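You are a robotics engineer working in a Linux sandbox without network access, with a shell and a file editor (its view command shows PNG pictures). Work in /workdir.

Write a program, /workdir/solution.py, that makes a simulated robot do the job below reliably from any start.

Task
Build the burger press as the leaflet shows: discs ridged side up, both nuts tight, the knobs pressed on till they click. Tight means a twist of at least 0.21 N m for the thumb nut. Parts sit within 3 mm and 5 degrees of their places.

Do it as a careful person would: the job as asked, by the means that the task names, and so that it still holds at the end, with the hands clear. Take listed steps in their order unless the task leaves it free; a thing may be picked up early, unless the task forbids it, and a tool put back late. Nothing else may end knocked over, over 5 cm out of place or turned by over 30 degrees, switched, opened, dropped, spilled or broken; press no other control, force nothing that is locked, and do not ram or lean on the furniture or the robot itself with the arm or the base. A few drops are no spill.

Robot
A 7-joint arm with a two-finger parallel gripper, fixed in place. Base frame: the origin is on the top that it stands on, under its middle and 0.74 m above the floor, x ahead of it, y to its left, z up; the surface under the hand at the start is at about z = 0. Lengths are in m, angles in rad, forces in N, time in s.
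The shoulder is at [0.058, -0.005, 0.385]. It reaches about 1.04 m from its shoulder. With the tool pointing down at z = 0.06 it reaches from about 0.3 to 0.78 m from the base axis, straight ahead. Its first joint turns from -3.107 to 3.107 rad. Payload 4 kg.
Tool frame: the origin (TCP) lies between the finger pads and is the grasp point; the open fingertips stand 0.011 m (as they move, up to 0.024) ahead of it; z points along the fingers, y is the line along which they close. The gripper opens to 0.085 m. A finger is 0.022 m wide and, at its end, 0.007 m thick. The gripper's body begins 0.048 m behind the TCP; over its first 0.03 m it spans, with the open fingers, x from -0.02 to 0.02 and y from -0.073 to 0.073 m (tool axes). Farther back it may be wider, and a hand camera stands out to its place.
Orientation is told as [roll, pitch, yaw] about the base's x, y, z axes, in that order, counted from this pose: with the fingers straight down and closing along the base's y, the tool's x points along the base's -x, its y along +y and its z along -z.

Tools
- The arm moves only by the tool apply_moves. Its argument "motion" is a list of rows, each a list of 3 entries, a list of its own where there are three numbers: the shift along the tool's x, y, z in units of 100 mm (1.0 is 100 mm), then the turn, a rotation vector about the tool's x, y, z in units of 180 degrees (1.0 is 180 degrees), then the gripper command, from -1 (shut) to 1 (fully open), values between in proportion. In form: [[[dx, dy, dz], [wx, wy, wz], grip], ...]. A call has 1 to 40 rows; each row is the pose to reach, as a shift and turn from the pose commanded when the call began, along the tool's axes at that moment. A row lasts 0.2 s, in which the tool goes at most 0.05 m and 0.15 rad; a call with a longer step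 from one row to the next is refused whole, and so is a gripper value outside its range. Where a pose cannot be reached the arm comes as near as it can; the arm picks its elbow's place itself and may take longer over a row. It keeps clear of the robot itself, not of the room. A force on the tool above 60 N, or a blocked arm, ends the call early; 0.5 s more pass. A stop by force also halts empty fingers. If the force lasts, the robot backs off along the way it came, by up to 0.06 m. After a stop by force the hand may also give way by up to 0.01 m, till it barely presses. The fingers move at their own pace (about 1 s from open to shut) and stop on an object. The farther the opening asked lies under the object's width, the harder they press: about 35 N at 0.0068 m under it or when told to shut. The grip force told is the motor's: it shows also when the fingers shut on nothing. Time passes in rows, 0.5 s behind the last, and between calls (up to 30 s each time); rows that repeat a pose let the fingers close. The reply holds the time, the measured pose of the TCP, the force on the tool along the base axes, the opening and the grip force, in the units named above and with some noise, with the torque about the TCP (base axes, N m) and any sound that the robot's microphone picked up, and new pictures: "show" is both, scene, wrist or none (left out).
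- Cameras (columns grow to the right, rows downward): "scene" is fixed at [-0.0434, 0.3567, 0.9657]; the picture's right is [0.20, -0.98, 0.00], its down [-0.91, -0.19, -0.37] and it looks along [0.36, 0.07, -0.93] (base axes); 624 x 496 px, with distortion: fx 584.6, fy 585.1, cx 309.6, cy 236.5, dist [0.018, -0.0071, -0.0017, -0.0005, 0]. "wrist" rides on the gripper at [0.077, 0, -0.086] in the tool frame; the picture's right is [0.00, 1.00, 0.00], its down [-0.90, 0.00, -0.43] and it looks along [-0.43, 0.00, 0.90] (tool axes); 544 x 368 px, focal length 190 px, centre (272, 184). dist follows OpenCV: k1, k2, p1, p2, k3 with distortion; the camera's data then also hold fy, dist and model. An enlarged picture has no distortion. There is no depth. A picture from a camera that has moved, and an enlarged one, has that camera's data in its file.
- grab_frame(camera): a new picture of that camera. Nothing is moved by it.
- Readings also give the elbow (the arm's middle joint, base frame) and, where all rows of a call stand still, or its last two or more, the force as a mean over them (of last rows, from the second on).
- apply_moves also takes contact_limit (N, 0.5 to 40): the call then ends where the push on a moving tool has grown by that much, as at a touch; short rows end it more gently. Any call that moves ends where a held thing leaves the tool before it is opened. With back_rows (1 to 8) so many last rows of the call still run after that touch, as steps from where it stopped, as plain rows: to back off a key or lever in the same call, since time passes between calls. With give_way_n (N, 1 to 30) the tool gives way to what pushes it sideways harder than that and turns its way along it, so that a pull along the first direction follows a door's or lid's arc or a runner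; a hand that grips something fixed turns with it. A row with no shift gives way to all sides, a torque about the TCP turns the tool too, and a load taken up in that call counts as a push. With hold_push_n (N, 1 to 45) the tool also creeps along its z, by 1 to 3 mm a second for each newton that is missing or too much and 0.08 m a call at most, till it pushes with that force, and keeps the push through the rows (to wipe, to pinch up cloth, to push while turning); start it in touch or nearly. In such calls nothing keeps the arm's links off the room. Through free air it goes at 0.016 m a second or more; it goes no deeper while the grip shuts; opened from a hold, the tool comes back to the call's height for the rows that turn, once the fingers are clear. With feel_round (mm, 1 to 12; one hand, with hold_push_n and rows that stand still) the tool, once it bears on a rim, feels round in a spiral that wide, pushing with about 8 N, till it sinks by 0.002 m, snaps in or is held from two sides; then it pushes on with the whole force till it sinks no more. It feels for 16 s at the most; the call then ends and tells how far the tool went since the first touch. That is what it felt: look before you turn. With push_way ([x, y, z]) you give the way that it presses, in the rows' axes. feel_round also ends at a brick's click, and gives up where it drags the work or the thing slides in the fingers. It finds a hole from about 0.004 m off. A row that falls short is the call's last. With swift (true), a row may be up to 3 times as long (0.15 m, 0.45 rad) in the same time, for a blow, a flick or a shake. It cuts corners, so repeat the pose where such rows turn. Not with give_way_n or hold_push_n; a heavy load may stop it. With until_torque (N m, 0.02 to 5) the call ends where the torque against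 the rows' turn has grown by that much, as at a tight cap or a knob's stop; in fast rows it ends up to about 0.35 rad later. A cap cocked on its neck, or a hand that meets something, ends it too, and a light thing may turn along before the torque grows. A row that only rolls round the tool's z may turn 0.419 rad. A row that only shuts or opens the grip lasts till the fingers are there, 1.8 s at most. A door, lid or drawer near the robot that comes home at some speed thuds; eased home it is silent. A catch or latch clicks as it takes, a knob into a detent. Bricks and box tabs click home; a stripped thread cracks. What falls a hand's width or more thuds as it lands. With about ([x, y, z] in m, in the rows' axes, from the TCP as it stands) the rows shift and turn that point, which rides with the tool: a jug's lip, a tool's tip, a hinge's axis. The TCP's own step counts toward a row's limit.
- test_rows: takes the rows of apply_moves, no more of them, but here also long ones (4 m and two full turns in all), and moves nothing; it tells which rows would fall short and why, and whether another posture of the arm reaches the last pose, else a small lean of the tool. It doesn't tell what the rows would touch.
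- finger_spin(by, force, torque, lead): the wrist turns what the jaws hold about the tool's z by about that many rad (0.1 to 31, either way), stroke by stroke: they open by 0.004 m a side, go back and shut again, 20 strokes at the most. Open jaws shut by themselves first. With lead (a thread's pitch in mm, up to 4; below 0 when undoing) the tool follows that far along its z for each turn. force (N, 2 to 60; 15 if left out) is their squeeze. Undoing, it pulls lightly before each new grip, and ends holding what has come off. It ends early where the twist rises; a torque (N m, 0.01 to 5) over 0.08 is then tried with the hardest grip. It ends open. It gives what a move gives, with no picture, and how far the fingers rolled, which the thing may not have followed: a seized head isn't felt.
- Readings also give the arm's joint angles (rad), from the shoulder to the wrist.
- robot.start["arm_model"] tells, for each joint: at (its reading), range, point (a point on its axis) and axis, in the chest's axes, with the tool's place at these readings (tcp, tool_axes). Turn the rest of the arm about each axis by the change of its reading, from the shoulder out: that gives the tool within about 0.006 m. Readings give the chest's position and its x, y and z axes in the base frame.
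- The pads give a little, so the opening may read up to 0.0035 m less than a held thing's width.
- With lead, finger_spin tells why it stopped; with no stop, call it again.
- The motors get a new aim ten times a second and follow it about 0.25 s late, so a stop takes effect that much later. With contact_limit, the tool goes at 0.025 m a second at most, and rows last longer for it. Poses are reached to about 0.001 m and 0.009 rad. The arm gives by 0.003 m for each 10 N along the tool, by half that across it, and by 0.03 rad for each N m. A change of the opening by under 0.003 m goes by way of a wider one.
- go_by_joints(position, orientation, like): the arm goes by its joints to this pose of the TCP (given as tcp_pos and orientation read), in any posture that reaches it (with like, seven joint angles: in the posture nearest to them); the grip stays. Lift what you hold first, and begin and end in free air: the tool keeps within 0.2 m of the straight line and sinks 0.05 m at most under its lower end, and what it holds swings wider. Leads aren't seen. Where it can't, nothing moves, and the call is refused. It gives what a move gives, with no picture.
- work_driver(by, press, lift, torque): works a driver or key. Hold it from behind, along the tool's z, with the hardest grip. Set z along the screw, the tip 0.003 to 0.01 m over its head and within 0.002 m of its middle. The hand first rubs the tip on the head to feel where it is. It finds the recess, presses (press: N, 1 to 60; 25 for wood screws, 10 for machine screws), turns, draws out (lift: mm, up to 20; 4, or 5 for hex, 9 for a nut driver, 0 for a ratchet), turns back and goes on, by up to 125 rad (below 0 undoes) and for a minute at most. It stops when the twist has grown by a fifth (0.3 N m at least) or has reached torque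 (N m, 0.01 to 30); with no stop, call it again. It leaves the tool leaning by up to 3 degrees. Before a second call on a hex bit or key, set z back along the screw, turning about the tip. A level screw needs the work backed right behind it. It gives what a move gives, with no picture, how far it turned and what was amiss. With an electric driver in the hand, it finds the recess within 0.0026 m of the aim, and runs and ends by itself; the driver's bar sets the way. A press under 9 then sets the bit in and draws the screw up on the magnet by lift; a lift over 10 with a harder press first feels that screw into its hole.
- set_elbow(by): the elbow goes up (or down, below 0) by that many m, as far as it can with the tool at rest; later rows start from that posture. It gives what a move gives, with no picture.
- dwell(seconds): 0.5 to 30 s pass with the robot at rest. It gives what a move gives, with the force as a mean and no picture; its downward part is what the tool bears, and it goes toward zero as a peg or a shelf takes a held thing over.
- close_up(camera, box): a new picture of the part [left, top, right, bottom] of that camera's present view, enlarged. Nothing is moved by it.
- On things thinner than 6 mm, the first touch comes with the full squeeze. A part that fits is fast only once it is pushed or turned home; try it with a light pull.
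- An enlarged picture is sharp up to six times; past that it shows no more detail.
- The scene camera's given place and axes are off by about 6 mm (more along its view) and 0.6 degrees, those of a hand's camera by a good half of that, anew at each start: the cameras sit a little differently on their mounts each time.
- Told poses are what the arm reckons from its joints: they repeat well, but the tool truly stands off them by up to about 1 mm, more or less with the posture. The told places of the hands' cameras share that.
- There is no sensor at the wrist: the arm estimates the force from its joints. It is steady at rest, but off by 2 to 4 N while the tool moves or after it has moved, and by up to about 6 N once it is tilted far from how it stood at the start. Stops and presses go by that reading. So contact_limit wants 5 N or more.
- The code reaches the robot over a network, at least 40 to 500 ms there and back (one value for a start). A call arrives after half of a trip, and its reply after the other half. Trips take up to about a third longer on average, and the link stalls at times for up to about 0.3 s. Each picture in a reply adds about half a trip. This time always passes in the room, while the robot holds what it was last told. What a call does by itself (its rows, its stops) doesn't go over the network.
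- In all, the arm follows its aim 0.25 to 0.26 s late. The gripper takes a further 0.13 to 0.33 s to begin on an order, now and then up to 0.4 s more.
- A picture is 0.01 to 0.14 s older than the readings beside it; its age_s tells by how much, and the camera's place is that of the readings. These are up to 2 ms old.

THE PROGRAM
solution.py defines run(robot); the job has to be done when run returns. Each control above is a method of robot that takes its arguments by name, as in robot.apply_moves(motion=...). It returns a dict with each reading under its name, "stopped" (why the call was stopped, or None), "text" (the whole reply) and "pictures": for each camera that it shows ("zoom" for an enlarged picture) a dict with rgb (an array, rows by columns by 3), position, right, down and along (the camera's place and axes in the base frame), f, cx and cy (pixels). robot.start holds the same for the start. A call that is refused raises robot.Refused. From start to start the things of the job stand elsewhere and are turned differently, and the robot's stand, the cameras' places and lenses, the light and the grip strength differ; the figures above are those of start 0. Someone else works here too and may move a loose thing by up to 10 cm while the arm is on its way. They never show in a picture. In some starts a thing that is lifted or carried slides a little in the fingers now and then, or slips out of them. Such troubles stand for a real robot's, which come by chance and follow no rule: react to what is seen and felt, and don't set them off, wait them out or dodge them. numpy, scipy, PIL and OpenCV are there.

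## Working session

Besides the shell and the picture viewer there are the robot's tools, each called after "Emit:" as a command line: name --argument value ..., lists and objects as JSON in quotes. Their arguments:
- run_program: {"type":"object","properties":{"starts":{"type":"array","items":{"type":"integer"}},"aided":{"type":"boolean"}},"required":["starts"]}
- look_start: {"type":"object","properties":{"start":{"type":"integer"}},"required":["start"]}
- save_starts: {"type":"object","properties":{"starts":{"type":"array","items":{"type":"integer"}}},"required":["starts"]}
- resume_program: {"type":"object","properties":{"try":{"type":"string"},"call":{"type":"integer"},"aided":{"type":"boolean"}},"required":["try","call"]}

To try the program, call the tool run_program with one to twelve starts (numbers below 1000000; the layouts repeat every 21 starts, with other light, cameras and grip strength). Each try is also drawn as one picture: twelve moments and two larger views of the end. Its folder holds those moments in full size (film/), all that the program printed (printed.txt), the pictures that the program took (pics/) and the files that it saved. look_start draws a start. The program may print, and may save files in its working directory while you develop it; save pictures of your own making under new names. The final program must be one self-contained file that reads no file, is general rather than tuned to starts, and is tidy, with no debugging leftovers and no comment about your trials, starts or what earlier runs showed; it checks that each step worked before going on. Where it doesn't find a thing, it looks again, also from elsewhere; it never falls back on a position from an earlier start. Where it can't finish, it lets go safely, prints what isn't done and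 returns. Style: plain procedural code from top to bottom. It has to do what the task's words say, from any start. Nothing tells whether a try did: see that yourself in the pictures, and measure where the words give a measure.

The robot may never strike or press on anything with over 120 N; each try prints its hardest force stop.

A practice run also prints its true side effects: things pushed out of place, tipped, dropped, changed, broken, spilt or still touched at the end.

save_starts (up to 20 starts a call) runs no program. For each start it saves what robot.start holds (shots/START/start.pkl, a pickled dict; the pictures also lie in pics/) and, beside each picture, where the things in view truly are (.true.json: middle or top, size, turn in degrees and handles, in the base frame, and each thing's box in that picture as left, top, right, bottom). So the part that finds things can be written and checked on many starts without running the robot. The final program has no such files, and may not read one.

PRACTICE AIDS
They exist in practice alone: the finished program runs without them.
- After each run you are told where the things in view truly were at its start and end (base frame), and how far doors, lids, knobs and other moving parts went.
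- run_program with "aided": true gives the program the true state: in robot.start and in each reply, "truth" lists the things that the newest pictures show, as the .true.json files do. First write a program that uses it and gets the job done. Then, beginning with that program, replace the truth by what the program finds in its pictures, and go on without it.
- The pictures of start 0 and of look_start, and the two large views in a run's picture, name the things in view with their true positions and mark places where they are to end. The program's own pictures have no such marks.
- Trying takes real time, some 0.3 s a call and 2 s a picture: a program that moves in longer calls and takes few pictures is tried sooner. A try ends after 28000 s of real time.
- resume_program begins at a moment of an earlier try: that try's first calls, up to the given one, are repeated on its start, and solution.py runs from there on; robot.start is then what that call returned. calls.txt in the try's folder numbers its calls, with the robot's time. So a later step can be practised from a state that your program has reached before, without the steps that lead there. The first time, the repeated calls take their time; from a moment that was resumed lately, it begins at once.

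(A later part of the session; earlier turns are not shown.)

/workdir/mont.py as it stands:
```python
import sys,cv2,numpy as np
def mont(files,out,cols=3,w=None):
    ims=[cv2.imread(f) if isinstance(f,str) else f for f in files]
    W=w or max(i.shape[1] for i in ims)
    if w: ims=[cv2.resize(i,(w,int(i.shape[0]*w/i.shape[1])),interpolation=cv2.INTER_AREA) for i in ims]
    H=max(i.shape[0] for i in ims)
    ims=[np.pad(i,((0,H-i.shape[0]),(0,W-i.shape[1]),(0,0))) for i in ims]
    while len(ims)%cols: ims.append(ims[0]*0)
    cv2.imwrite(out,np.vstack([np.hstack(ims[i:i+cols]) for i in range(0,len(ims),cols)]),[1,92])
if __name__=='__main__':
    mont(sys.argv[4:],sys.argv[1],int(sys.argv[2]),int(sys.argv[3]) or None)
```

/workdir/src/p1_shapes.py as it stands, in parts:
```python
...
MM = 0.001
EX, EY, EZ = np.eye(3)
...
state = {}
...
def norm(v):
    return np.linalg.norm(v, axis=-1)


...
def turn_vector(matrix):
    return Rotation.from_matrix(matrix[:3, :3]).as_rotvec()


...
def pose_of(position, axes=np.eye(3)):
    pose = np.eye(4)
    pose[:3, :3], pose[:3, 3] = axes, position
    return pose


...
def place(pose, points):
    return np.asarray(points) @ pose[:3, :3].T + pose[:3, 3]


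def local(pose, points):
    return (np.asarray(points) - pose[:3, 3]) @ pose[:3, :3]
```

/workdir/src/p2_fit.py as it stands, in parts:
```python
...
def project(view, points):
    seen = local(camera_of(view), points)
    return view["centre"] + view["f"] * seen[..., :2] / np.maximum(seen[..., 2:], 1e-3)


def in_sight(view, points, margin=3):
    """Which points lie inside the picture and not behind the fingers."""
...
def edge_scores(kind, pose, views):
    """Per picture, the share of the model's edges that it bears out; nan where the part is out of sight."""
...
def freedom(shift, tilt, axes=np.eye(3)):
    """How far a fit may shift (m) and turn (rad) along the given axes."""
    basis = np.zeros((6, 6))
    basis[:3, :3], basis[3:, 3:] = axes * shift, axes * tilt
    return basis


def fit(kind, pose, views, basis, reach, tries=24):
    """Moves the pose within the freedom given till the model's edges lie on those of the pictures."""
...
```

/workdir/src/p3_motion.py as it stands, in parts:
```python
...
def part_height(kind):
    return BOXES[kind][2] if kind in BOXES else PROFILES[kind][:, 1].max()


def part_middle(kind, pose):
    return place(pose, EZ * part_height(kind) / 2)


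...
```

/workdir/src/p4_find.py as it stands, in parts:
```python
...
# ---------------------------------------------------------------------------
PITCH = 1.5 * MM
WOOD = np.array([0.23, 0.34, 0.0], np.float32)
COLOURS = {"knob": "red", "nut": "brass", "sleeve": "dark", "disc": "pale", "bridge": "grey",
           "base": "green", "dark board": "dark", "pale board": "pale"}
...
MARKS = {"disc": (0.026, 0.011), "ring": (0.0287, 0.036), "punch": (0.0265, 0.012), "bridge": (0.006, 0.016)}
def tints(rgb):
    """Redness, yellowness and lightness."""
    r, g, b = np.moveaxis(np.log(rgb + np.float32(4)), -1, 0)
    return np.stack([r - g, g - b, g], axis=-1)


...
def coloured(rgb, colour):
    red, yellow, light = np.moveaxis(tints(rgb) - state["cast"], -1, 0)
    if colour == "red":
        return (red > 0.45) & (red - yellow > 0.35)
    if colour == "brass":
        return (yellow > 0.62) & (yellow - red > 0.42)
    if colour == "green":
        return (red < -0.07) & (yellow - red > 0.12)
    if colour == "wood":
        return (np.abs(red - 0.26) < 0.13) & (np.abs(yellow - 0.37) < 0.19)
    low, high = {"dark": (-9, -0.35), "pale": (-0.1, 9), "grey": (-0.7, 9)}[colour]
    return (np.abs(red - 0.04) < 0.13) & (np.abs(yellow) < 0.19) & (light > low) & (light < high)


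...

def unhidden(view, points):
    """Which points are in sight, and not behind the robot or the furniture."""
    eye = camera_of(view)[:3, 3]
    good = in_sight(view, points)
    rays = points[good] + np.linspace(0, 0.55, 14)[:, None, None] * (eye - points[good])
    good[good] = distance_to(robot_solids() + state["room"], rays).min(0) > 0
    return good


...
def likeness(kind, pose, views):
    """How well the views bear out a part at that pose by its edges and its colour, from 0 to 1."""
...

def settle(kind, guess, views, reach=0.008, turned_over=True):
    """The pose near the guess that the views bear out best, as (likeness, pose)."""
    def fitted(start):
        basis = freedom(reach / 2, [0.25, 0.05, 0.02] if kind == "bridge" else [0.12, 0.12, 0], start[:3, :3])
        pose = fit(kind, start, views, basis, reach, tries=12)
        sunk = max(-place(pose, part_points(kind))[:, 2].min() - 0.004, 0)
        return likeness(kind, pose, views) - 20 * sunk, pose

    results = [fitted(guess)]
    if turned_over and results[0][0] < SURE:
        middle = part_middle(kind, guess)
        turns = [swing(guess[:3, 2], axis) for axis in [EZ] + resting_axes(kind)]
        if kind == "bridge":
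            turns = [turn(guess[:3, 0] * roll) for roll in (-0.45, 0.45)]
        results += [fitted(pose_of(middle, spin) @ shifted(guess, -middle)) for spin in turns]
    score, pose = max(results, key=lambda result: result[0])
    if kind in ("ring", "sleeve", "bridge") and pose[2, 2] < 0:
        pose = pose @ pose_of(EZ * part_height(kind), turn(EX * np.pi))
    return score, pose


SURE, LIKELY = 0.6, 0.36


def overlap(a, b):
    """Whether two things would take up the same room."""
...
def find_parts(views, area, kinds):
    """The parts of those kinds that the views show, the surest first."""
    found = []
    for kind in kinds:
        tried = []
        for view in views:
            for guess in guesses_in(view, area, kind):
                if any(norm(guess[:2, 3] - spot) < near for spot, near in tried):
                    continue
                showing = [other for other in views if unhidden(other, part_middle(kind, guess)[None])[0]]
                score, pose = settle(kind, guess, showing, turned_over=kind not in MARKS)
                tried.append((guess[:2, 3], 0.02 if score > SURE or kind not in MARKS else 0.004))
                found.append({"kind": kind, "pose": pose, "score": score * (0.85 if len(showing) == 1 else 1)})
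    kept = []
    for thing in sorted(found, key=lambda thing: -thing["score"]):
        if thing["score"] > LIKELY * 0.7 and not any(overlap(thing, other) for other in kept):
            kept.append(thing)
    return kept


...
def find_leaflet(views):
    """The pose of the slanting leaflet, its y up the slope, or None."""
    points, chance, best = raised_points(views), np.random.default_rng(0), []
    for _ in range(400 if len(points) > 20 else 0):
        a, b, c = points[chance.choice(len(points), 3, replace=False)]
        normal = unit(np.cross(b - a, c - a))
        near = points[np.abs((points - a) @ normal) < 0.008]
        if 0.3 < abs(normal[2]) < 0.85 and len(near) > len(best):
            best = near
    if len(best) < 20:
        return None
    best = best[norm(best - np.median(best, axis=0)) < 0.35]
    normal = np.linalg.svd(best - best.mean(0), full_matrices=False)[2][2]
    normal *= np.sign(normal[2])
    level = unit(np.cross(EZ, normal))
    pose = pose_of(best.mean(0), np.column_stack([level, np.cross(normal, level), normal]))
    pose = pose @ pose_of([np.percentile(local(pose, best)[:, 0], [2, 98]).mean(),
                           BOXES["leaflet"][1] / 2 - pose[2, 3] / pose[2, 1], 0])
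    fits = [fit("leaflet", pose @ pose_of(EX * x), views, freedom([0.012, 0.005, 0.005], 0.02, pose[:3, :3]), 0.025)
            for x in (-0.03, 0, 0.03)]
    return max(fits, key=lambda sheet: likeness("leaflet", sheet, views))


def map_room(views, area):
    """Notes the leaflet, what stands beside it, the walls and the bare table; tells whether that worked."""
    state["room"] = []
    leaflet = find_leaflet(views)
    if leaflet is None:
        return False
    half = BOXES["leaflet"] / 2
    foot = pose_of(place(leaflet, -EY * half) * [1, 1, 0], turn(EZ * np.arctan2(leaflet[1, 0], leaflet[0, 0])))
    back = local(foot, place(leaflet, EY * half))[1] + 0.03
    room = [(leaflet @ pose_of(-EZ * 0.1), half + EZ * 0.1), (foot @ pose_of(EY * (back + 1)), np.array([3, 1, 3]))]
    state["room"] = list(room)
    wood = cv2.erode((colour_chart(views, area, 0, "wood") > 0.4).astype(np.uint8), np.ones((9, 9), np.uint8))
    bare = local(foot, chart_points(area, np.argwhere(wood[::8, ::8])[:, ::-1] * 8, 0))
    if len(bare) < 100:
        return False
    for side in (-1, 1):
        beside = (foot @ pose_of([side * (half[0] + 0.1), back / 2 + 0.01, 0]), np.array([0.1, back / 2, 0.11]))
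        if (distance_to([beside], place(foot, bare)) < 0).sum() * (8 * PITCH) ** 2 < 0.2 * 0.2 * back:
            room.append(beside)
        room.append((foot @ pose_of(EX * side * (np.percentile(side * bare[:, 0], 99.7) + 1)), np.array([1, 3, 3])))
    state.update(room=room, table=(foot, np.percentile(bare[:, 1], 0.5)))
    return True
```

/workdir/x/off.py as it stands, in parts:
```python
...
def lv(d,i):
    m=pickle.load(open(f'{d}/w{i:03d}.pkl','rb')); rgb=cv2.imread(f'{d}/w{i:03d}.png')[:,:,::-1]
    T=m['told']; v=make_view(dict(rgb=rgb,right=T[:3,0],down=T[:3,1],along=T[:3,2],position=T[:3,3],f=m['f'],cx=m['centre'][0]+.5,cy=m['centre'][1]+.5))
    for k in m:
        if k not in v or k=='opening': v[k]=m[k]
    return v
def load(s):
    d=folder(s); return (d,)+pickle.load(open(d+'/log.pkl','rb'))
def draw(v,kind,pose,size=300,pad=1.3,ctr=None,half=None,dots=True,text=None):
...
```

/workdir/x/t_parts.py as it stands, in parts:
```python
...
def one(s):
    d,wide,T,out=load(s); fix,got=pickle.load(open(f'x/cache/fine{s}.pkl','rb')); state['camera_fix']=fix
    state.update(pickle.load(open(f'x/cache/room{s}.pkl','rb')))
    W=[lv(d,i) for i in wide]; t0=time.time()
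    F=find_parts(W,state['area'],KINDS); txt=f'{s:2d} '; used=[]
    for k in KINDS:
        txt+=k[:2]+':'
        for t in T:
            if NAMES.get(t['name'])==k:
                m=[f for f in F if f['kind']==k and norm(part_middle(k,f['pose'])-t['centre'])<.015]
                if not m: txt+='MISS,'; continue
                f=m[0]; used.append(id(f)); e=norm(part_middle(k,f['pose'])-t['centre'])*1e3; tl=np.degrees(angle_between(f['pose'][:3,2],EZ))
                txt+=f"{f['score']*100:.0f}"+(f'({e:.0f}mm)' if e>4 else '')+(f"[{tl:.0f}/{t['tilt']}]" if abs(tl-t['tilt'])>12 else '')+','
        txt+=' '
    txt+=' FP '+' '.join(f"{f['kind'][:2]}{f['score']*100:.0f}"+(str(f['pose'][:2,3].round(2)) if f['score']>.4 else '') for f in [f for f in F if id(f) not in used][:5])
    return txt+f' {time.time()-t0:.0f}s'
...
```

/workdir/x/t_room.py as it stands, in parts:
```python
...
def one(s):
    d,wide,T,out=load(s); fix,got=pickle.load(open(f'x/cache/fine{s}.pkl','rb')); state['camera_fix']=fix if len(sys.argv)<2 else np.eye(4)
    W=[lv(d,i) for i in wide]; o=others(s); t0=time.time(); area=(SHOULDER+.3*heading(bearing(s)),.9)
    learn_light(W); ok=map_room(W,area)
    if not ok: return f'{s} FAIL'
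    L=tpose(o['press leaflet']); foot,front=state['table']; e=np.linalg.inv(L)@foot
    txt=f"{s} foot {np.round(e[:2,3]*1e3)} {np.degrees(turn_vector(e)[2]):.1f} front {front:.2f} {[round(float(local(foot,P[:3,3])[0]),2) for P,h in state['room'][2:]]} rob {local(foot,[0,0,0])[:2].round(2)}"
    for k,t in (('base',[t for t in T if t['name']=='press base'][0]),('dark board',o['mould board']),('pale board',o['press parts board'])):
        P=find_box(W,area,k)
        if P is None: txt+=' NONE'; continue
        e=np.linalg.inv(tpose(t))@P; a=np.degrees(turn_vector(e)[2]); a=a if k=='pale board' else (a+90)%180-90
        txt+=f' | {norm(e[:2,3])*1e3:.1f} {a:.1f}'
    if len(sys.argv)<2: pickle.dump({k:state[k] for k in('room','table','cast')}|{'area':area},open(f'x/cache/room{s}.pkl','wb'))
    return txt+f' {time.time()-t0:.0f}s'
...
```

View /workdir/v/a.jpg

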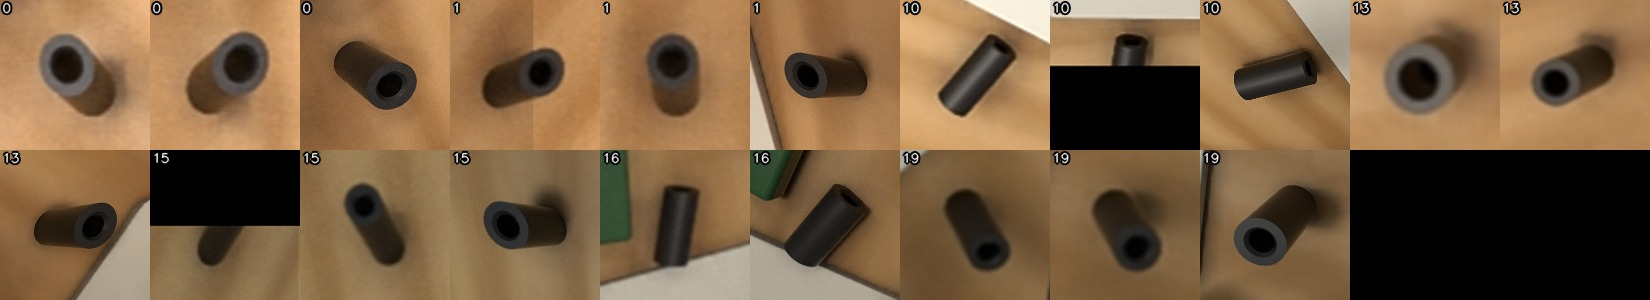

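```bash
cd /workdir && python3 - <<'E'
exec(open('x/off.py').read())
np.set_printoptions(precision=1)
for s in (19,14,0,11):
    d,wide,T,out=load(s); fix,got=pickle.load(open(f'x/cache/fine{s}.pkl','rb')); state['camera_fix']=fix
    J=[json.load(open(f)) for f in sorted(glob.glob(d+'/pics/*zoom*.json'))]
    print(s,fix[:3,3]*1e3,turn_vector(fix)*1e3,len(J),J[0] if s==19 else '', pickle.load(open(f'shots/{s}/start.pkl','rb'))['pictures']['wrist']['f'])
    for i in wide:
        v=lv(d,i); o=[]
        for k,t,ids,P,q in got:
            if k in('disc','ring','knob') and in_sight(v,P[:3,3],30):
                Q=fit(k,P,[v],freedom([.004,.004,0],0),.008); o.append(str(project(v,P[:3,3]).astype(int))+str(project(v,Q[:3,3])-project(v,P[:3,3])))
        print('  ',i,round(v['f'],1),*o)
E
grep -n "apply" runs/012_start19/log.txt | head -6 | cut -c1-250
```

```text
19 [ 3.4 -1.6 -1.3] [2.1 0.9 5.6] 53 {'position': [0.2657, 0.3415, 0.6649], 'right': [0.8556, -0.5177, 0.0026], 'down': [-0.5126, -0.8465, 0.1433], 'along': [-0.072, -0.1239, -0.9897], 'f': 564.4, 'cx': 807.2, 'cy': 546.1, 'age_s': 0.049} 190.2
   0 564.4 [1132  621][2.1 1.4] [1140  475][2.5 1.1] [1183  343][3.2 1.5] [1071  351][2.9 1.2] [1096  267][3.  1.5]
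   1 564.4 [1166  557][1.2 2. ] [1028  387][1.5 1.9] [964 230][1.8 1.7] [936  53][3.  2.5] [820 138][2.6 2. ]
   2 564.4 [1078  390][1.3 1.8] [838 312][1.9 1.2] [691 213][1.8 1.2] [568  84][2.7 1.1] [523 217][2.3 1.7] [445 138][3.1 1.9]
   3 564.4 [889 401][1.  1.2] [650 452][0.9 0.9] [497 444][0.  0.8] [364 406][0.4 0.2] [375 516][0.3 0.9] [297 492][0.4 0.6]
14 [3.9 0.3 0. ] [-7.4 -0.3  7.7] 53  190.2
   0 564.4 [1279  644][-0.6 -0.3] [1320  470][-0.6 -0.5] [925 616][-0.1 -0.7] [899 529][ 0.4 -0.2] [924 412][ 0.9 -0.4] [708 446][ 0.2 -0.6]
   1 564.4 [1193  324][-0.1  0. ] [1153  108][-0.4 -0.2] [824 484][ 0.2 -0.1] [753 419][ 0.4 -0.4] [710 293][-0.1 -0.3] [542 439][ 0.2 -0.6]
   2 564.4 [973 162][-0.8 -2. ] [721 500][0.9 1.2] [627 478][1.6 0.6] [532 394][1.2 1.4] [479 583][2.8 1.5]
   3 564.4 [681 288][ 0.5 -0.3] [487 259][ 0.2 -0. ] [640 659][-0.5 -0.5] [445 653][ 0.6 -1. ]
0 [ 4.2  1.6 -0.7] [-4.8  1.8 -3.3] 47  190.2
   0 564.4 [309 600][ 2.9 -0.4] [389 612][ 2.3 -0.1] [337 378][2.9 0.4] [431 423][1.9 0.2] [756 615][1.1 0.2] [694 341][1.8 0.4]
   1 564.4 [405 272][1.9 0.1] [488 332][ 1.4 -0. ] [549  38][1.5 0.6] [631 157][0.6 0.2] [845 523][ 0.7 -0.2] [942 232][ 0.9 -0.6]
   2 564.4 [668 104][ 0.5 -0.1] [713 209][ 0.1 -0.6] [944 140][ 0.6 -1.1] [923 558][ 0.9 -0.4] [1147  365][ 1.5 -1. ]
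11 [-0.4  2.9  0.4] [-0.2  5.  -8.8] 53  190.2
   0 564.4 [476 667][-0.6 -0.3] [346 583][-0.6 -0.2] [349 508][-0.8 -0.2] [453 565][-0.6 -0.4] [853 426][-0.5 -0.7] [822 677][-0.6 -0.6]
   1 564.4 [554 429][-0.5 -0.1] [456 273][-0.9 -0.6] [496 192][-0.8 -0.6] [582 317][-0.6 -0.4] [1032  396][-0.5 -0.2] [870 598][-0.5 -0.1]
   2 564.4 [713 343][-1.1 -0.3] [715 150][-0.6 -0.4] [800 104][-0.5 -0.3] [806 260][-0.3 -0.3] [1126  539][-0.4 -0.5] [901 640][-0.5 -0.6]
   3 564.4 [903 450][ 0.4 -0.9] [995 316][ 0.3 -0.6] [1075  323][ 0.3 -0.5] [1017  432][ 0.3 -0.5]
1:[1] apply_ 3  t=1.2 p=[0.3042,0.3443,0.4004] o=[0.002,-0.002,0.005] F=[-0.5,1.3,0.2] T=[-0.24,-0.08,-0.28] w=0.085 g=0.1 q=[0.9,0.3,-0.1,1.5,0.0,1.3,2.2]
2:[3] apply_ 18  t=5.4 p=[0.2406,0.3006,0.56] o=[0.002,0.302,-2.113] F=[-0.8,2.4,0.3] T=[-0.34,-0.03,-0.33] w=0.085 g=0.2 q=[0.9,-0.1,-0.1,1.5,-0.0,1.4,0.0]
4:[11] apply_ 6  t=8.4 p=[0.3621,0.1768,0.5595] o=[-0.002,0.097,-2.604] F=[0.2,1.5,-0.3] T=[-0.23,0.14,-0.18] w=0.085 g=0.1 q=[0.7,0.0,0.2,1.3,-0.0,1.7,0.0]
6:[19] apply_ 6  t=11.2 p=[0.4096,0.0105,0.5605] o=[0.002,0.096,-3.114] F=[-0.3,0.5,0.6] T=[-0.11,0.1,-0.22] w=0.085 g=0.1 q=[0.4,0.0,0.4,1.4,-0.0,1.7,0.0]
8:[27] apply_ 6  t=13.8 p=[0.3717,-0.158,0.5596] o=[-0.002,0.3,2.674] F=[0.1,0.7,0.1] T=[-0.1,0.15,-0.19] w=0.085 g=0.0 q=[0.3,-0.2,0.6,1.5,0.2,1.4,-0.2]
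10:[35] apply_ 13  t=18.4 p=[0.0919,-0.2746,0.1401] o=[0.002,0.001,2.686] F=[0.1,0.0,1.4] T=[0.04,0.12,-0.1] w=0.085 g=0.1 q=[1.1,-0.6,2.4,2.4,1.1,0.4,-0.0]
```

```bash
cd /workdir && python3 - <<'E'
s=open('src/p4_find.py').read()
s=s.replace('"sleeve": "dark"','"sleeve": "black"')
s=s.replace('''    if colour == "wood":''','''    if colour == "black":
        return (light + 1.3 * np.maximum(yellow, 0) < -0.35) & (np.abs(red - 0.16) < 0.23) & (yellow < 0.6)
    if colour == "wood":''')
s=s.replace('''def settle(kind, guess, views, reach=0.008, turned_over=True):''','''def settle(kind, guess, views, reach=0.008, enough=SURE):''')
s=s.replace('''    if turned_over and results[0][0] < SURE:
        middle = part_middle(kind, guess)
''','''    if 0.25 * (kind in MARKS) < results[0][0] < enough:
        middle = place(guess, EZ * MARKS.get(kind, (0, part_height(kind) / 2))[1])
''')
s=s.replace('SURE, LIKELY = 0.6, 0.36\n\n\n','').replace('PITCH = 1.5 * MM\n','PITCH = 1.5 * MM\nSURE, LIKELY = 0.6, 0.42\n').replace('LIKELY * 0.7','0.3')
s=s.replace(', showing, turned_over=kind not in MARKS)',', showing)').replace('0.02 if score > SURE or kind not in MARKS else 0.004','0.02 if score > SURE else 0.005')
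s=s.replace('''    good = in_sight(view, points)
    rays''','''    good = in_sight(view, points) & on_table(points, 0)
    rays''')
s=s.replace('''def unhidden(view, points):
    """Which points are in sight,''','''def on_table(points, margin):
    return local(state["front"], points)[..., 1] > margin


def unhidden(view, points):
    """Which points are over the table and in sight,''')
s=s.replace('''    state["room"] = []
    leaflet''','''    state.update(room=[], front=pose_of(-9 * EY))
    leaflet''')
s=s.replace('table=(foot, np.percentile(bare[:, 1], 0.5)))','front=foot @ pose_of(EY * np.percentile(bare[:, 1], 0.5)))')
s=s.replace('< 0.2 * 0.2 * back','< 0.4 * 0.2 * back').replace('for x in (-0.03, 0, 0.03)]','for x in np.arange(-4, 5) * 0.025]')
open('src/p4_find.py','w').write(s)
s=open('x/t_room.py').read()
s=s.replace("foot,front=state['table']; e=np.linalg.inv(L)@foot","foot=state['front']; front=0; e=np.linalg.inv(L)@state['room'][0][0]").replace("'table'","'front'").replace('np.degrees(turn_vector(e)[2]):.1f} front {front:.2f}','np.degrees(e[1,0]):.1f}').replace(" rob {local(foot,[0,0,0])[:2].round(2)}","")
open('x/t_room.py','w').write(s)
E
export OMP_NUM_THREADS=1 OPENBLAS_NUM_THREADS=1; python3 x/t_room.py | cut -d'|' -f1 | paste - - ; time python3 x/t_parts.py 2>&1 | tail -30 | sed 's/([0-7]mm)//g'
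```

```text
0 foot [-0. 73.] 0.5 [-0.31, -1.48, 1.79] 	1 foot [ 1. 72.] -0.3 [-0.31, -1.84, 1.65] 
2 foot [ 0. 72.] 0.1 [-0.31, -1.77, 1.79] 	3 foot [-1. 71.] 0.2 [-0.31, -1.72, 1.8] 
4 foot [ 0. 72.] -0.0 [-0.31, -1.83, 1.7] 	5 foot [-1. 73.] 0.4 [-0.31, -1.84, 1.69] 
6 foot [ 1. 72.] -0.4 [-0.31, -1.86, 1.65] 	7 foot [ 0. 73.] 0.2 [-0.31, -1.84, 1.74] 
8 foot [-0. 72.] 0.0 [-0.31, -1.53, 1.79] 	9 foot [ 0. 72.] 0.0 [-0.31, -1.83, 1.73] 
10 foot [ 1. 73.] 0.0 [-0.31, -1.6, 1.79] 	11 foot [-0. 72.] 0.0 [-0.31, -1.7, 1.78] 
12 foot [-0. 71.] 0.1 [-0.31, -1.8, 1.79] 	13 foot [ 1. 73.] -0.0 [-0.31, -1.68, 1.8] 
14 foot [ 1. 72.] -0.5 [-0.31, -1.85, 1.65] 	15 foot [ 0. 71.] -0.1 [-0.31, -1.81, 1.67] 
16 foot [ 1. 72.] -0.4 [-0.31, -1.69, 1.51] 	17 foot [ 0. 72.] -0.4 [-0.31, -1.86, 1.63] 
18 foot [-0. 72.] 0.1 [-0.31, -1.73, 1.79] 	19 foot [ 2. 72.] -0.0 [-0.31, -1.63, 1.79] 
20 foot [-0. 71.] 0.0 [-0.31, -1.89, 1.68] 	
 0 di:57,58, ri:60,64, pu:57,61, sl:63,66, br:69, nu:37,57, kn:57,62,  FP sl33 sl32 14s
 1 di:53,57, ri:58,59, pu:52,57, sl:52,59, br:61, nu:59,56, kn:52,57,  FP sl34 sl31 29s
 2 di:60,63, ri:72,69, pu:75,68, sl:66,66, br:57, nu:74,50, kn:67,64,  FP sl31 sl31 18s
 3 di:58[178/0],63, ri:67,60, pu:66,67, sl:73,67, br:67, nu:69,55, kn:64,70,  FP  17s
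 4 di:65,61, ri:66,69, pu:73,73, sl:72,74, br:73, nu:72,57, kn:70,75,  FP  18s
 5 di:61[179/0],64[178/0], ri:70,73, pu:73,72, sl:74,76, br:82, nu:65,72, kn:77,75,  FP sl32 22s
 6 di:64,64, ri:78,82, pu:78,72, sl:75,80, br:81, nu:80,66, kn:71,77,  FP sl32 13s
 7 di:63,61, ri:68,70, pu:73,73, sl:67,76, br:83, nu:81,65, kn:66,73,  FP sl36 sl35 16s
 8 di:65,66, ri:59,69, pu:73,74, sl:72,78, br:77, nu:61,81, kn:72,68,  FP sl33 17s
 9 di:63,64, ri:75,76, pu:60,75, sl:75,74, br:84, nu:74,76, kn:63,72,  FP sl41[0.11 0.03] sl31 17s
10 di:65,73, ri:72,73, pu:66,74, sl:77,70, br:76, nu:MISS,68, kn:60,82,  FP br40[ 0.02 -0.27] sl35 sl33 sl32 sl31 17s
11 di:70,67, ri:80,79, pu:80,76, sl:73,77, br:94, nu:66,73, kn:67,75,  FP  18s
12 di:57,62[179/0], ri:59,58, pu:68,65, sl:60,71, br:70, nu:70,67, kn:47,57,  FP  20s
13 di:61,61[178/0], ri:68,70, pu:69,67, sl:75,72, br:78, nu:68,80, kn:67,61,  FP sl38 sl33 sl31 16s
14 di:49,60, ri:55,54, pu:51,54, sl:73,68, br:68, nu:67,64, kn:57,67,  FP sl31 sl30 25s
15 di:58,59, ri:63,62, pu:70,64, sl:57,66, br:77, nu:56,61, kn:53,63,  FP  19s
16 di:58,49, ri:61,60, pu:64,65, sl:46(12mm),MISS, br:MISS, nu:56,80, kn:71,42,  FP sl53[ 0.37 -0.08] sl44[0.62 0.06] sl41[0.11 0.08] 8s
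17 di:69,55, ri:67,64, pu:71,65, sl:65,60, br:84, nu:64,64, kn:65,67,  FP sl30 sl30 13s
18 di:56[178/0],58[177/0], ri:62,64, pu:71,73, sl:60,70, br:75, nu:67,64, kn:45(9mm),  FP sl54[0.82 0.6 ] sl38 sl31 20s
19 di:59,54[179/0], ri:68,65, pu:54,52, sl:67,64, br:73, nu:72,66, kn:72,66,  FP sl32 19s
20 di:61[177/0],60, ri:73,74, pu:73,77, sl:77,80, br:80, nu:72,71, kn:73,56,  FP sl40[ 0.11 -0.03] sl33 sl32 19s
real	3m34.184s
user	6m9.665s
sys	0m6.663s
```

```bash
cd /workdir
python3 - <<'E'
exec(open('x/off.py').read())
ims=[]; np.set_printoptions(precision=2)
for s,c in ((10,[.446,.18,.009]),(0,[0.239, 0.343, 0.017]),(0,[0.342, 0.225, 0.017])):
    d,wide,T,out=load(s); fix,got=pickle.load(open(f'x/cache/fine{s}.pkl','rb')); state['camera_fix']=fix
    state.update(pickle.load(open(f'x/cache/room{s}.pkl','rb')))
    k,t,ids,P,q=min(got,key=lambda g:norm(np.array(g[1]['centre'])-c))
    for v in [v for v in [lv(d,i) for i in wide+ids] if in_sight(v,P[:3,3])]:
        ims.append(draw(v,k,P,130,1.8,dots=False,text=f'{s} {likeness(k,P,[v]):.2f}'))
        if s==10:
            u=project(v,place(P,[.01,0,.018])).astype(int); print(v['rgb'][u[1],u[0]],tints(v['rgb'][u[1],u[0]])-state['cast'],edge_scores(k,P,[v]))
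mont(ims,'v/a.jpg',14)
E
```

```text
[255 255 232] [-0.03  0.02  0.57] [0.55]
[232 233 159] [-0.04  0.3   0.48] [0.43]
[242 242 207] [-0.03  0.08  0.52] [0.5]
[145 106  30] [ 0.27  1.1  -0.28] [0.64]
[162 121  36] [ 0.25  1.06 -0.16] [0.63]
```

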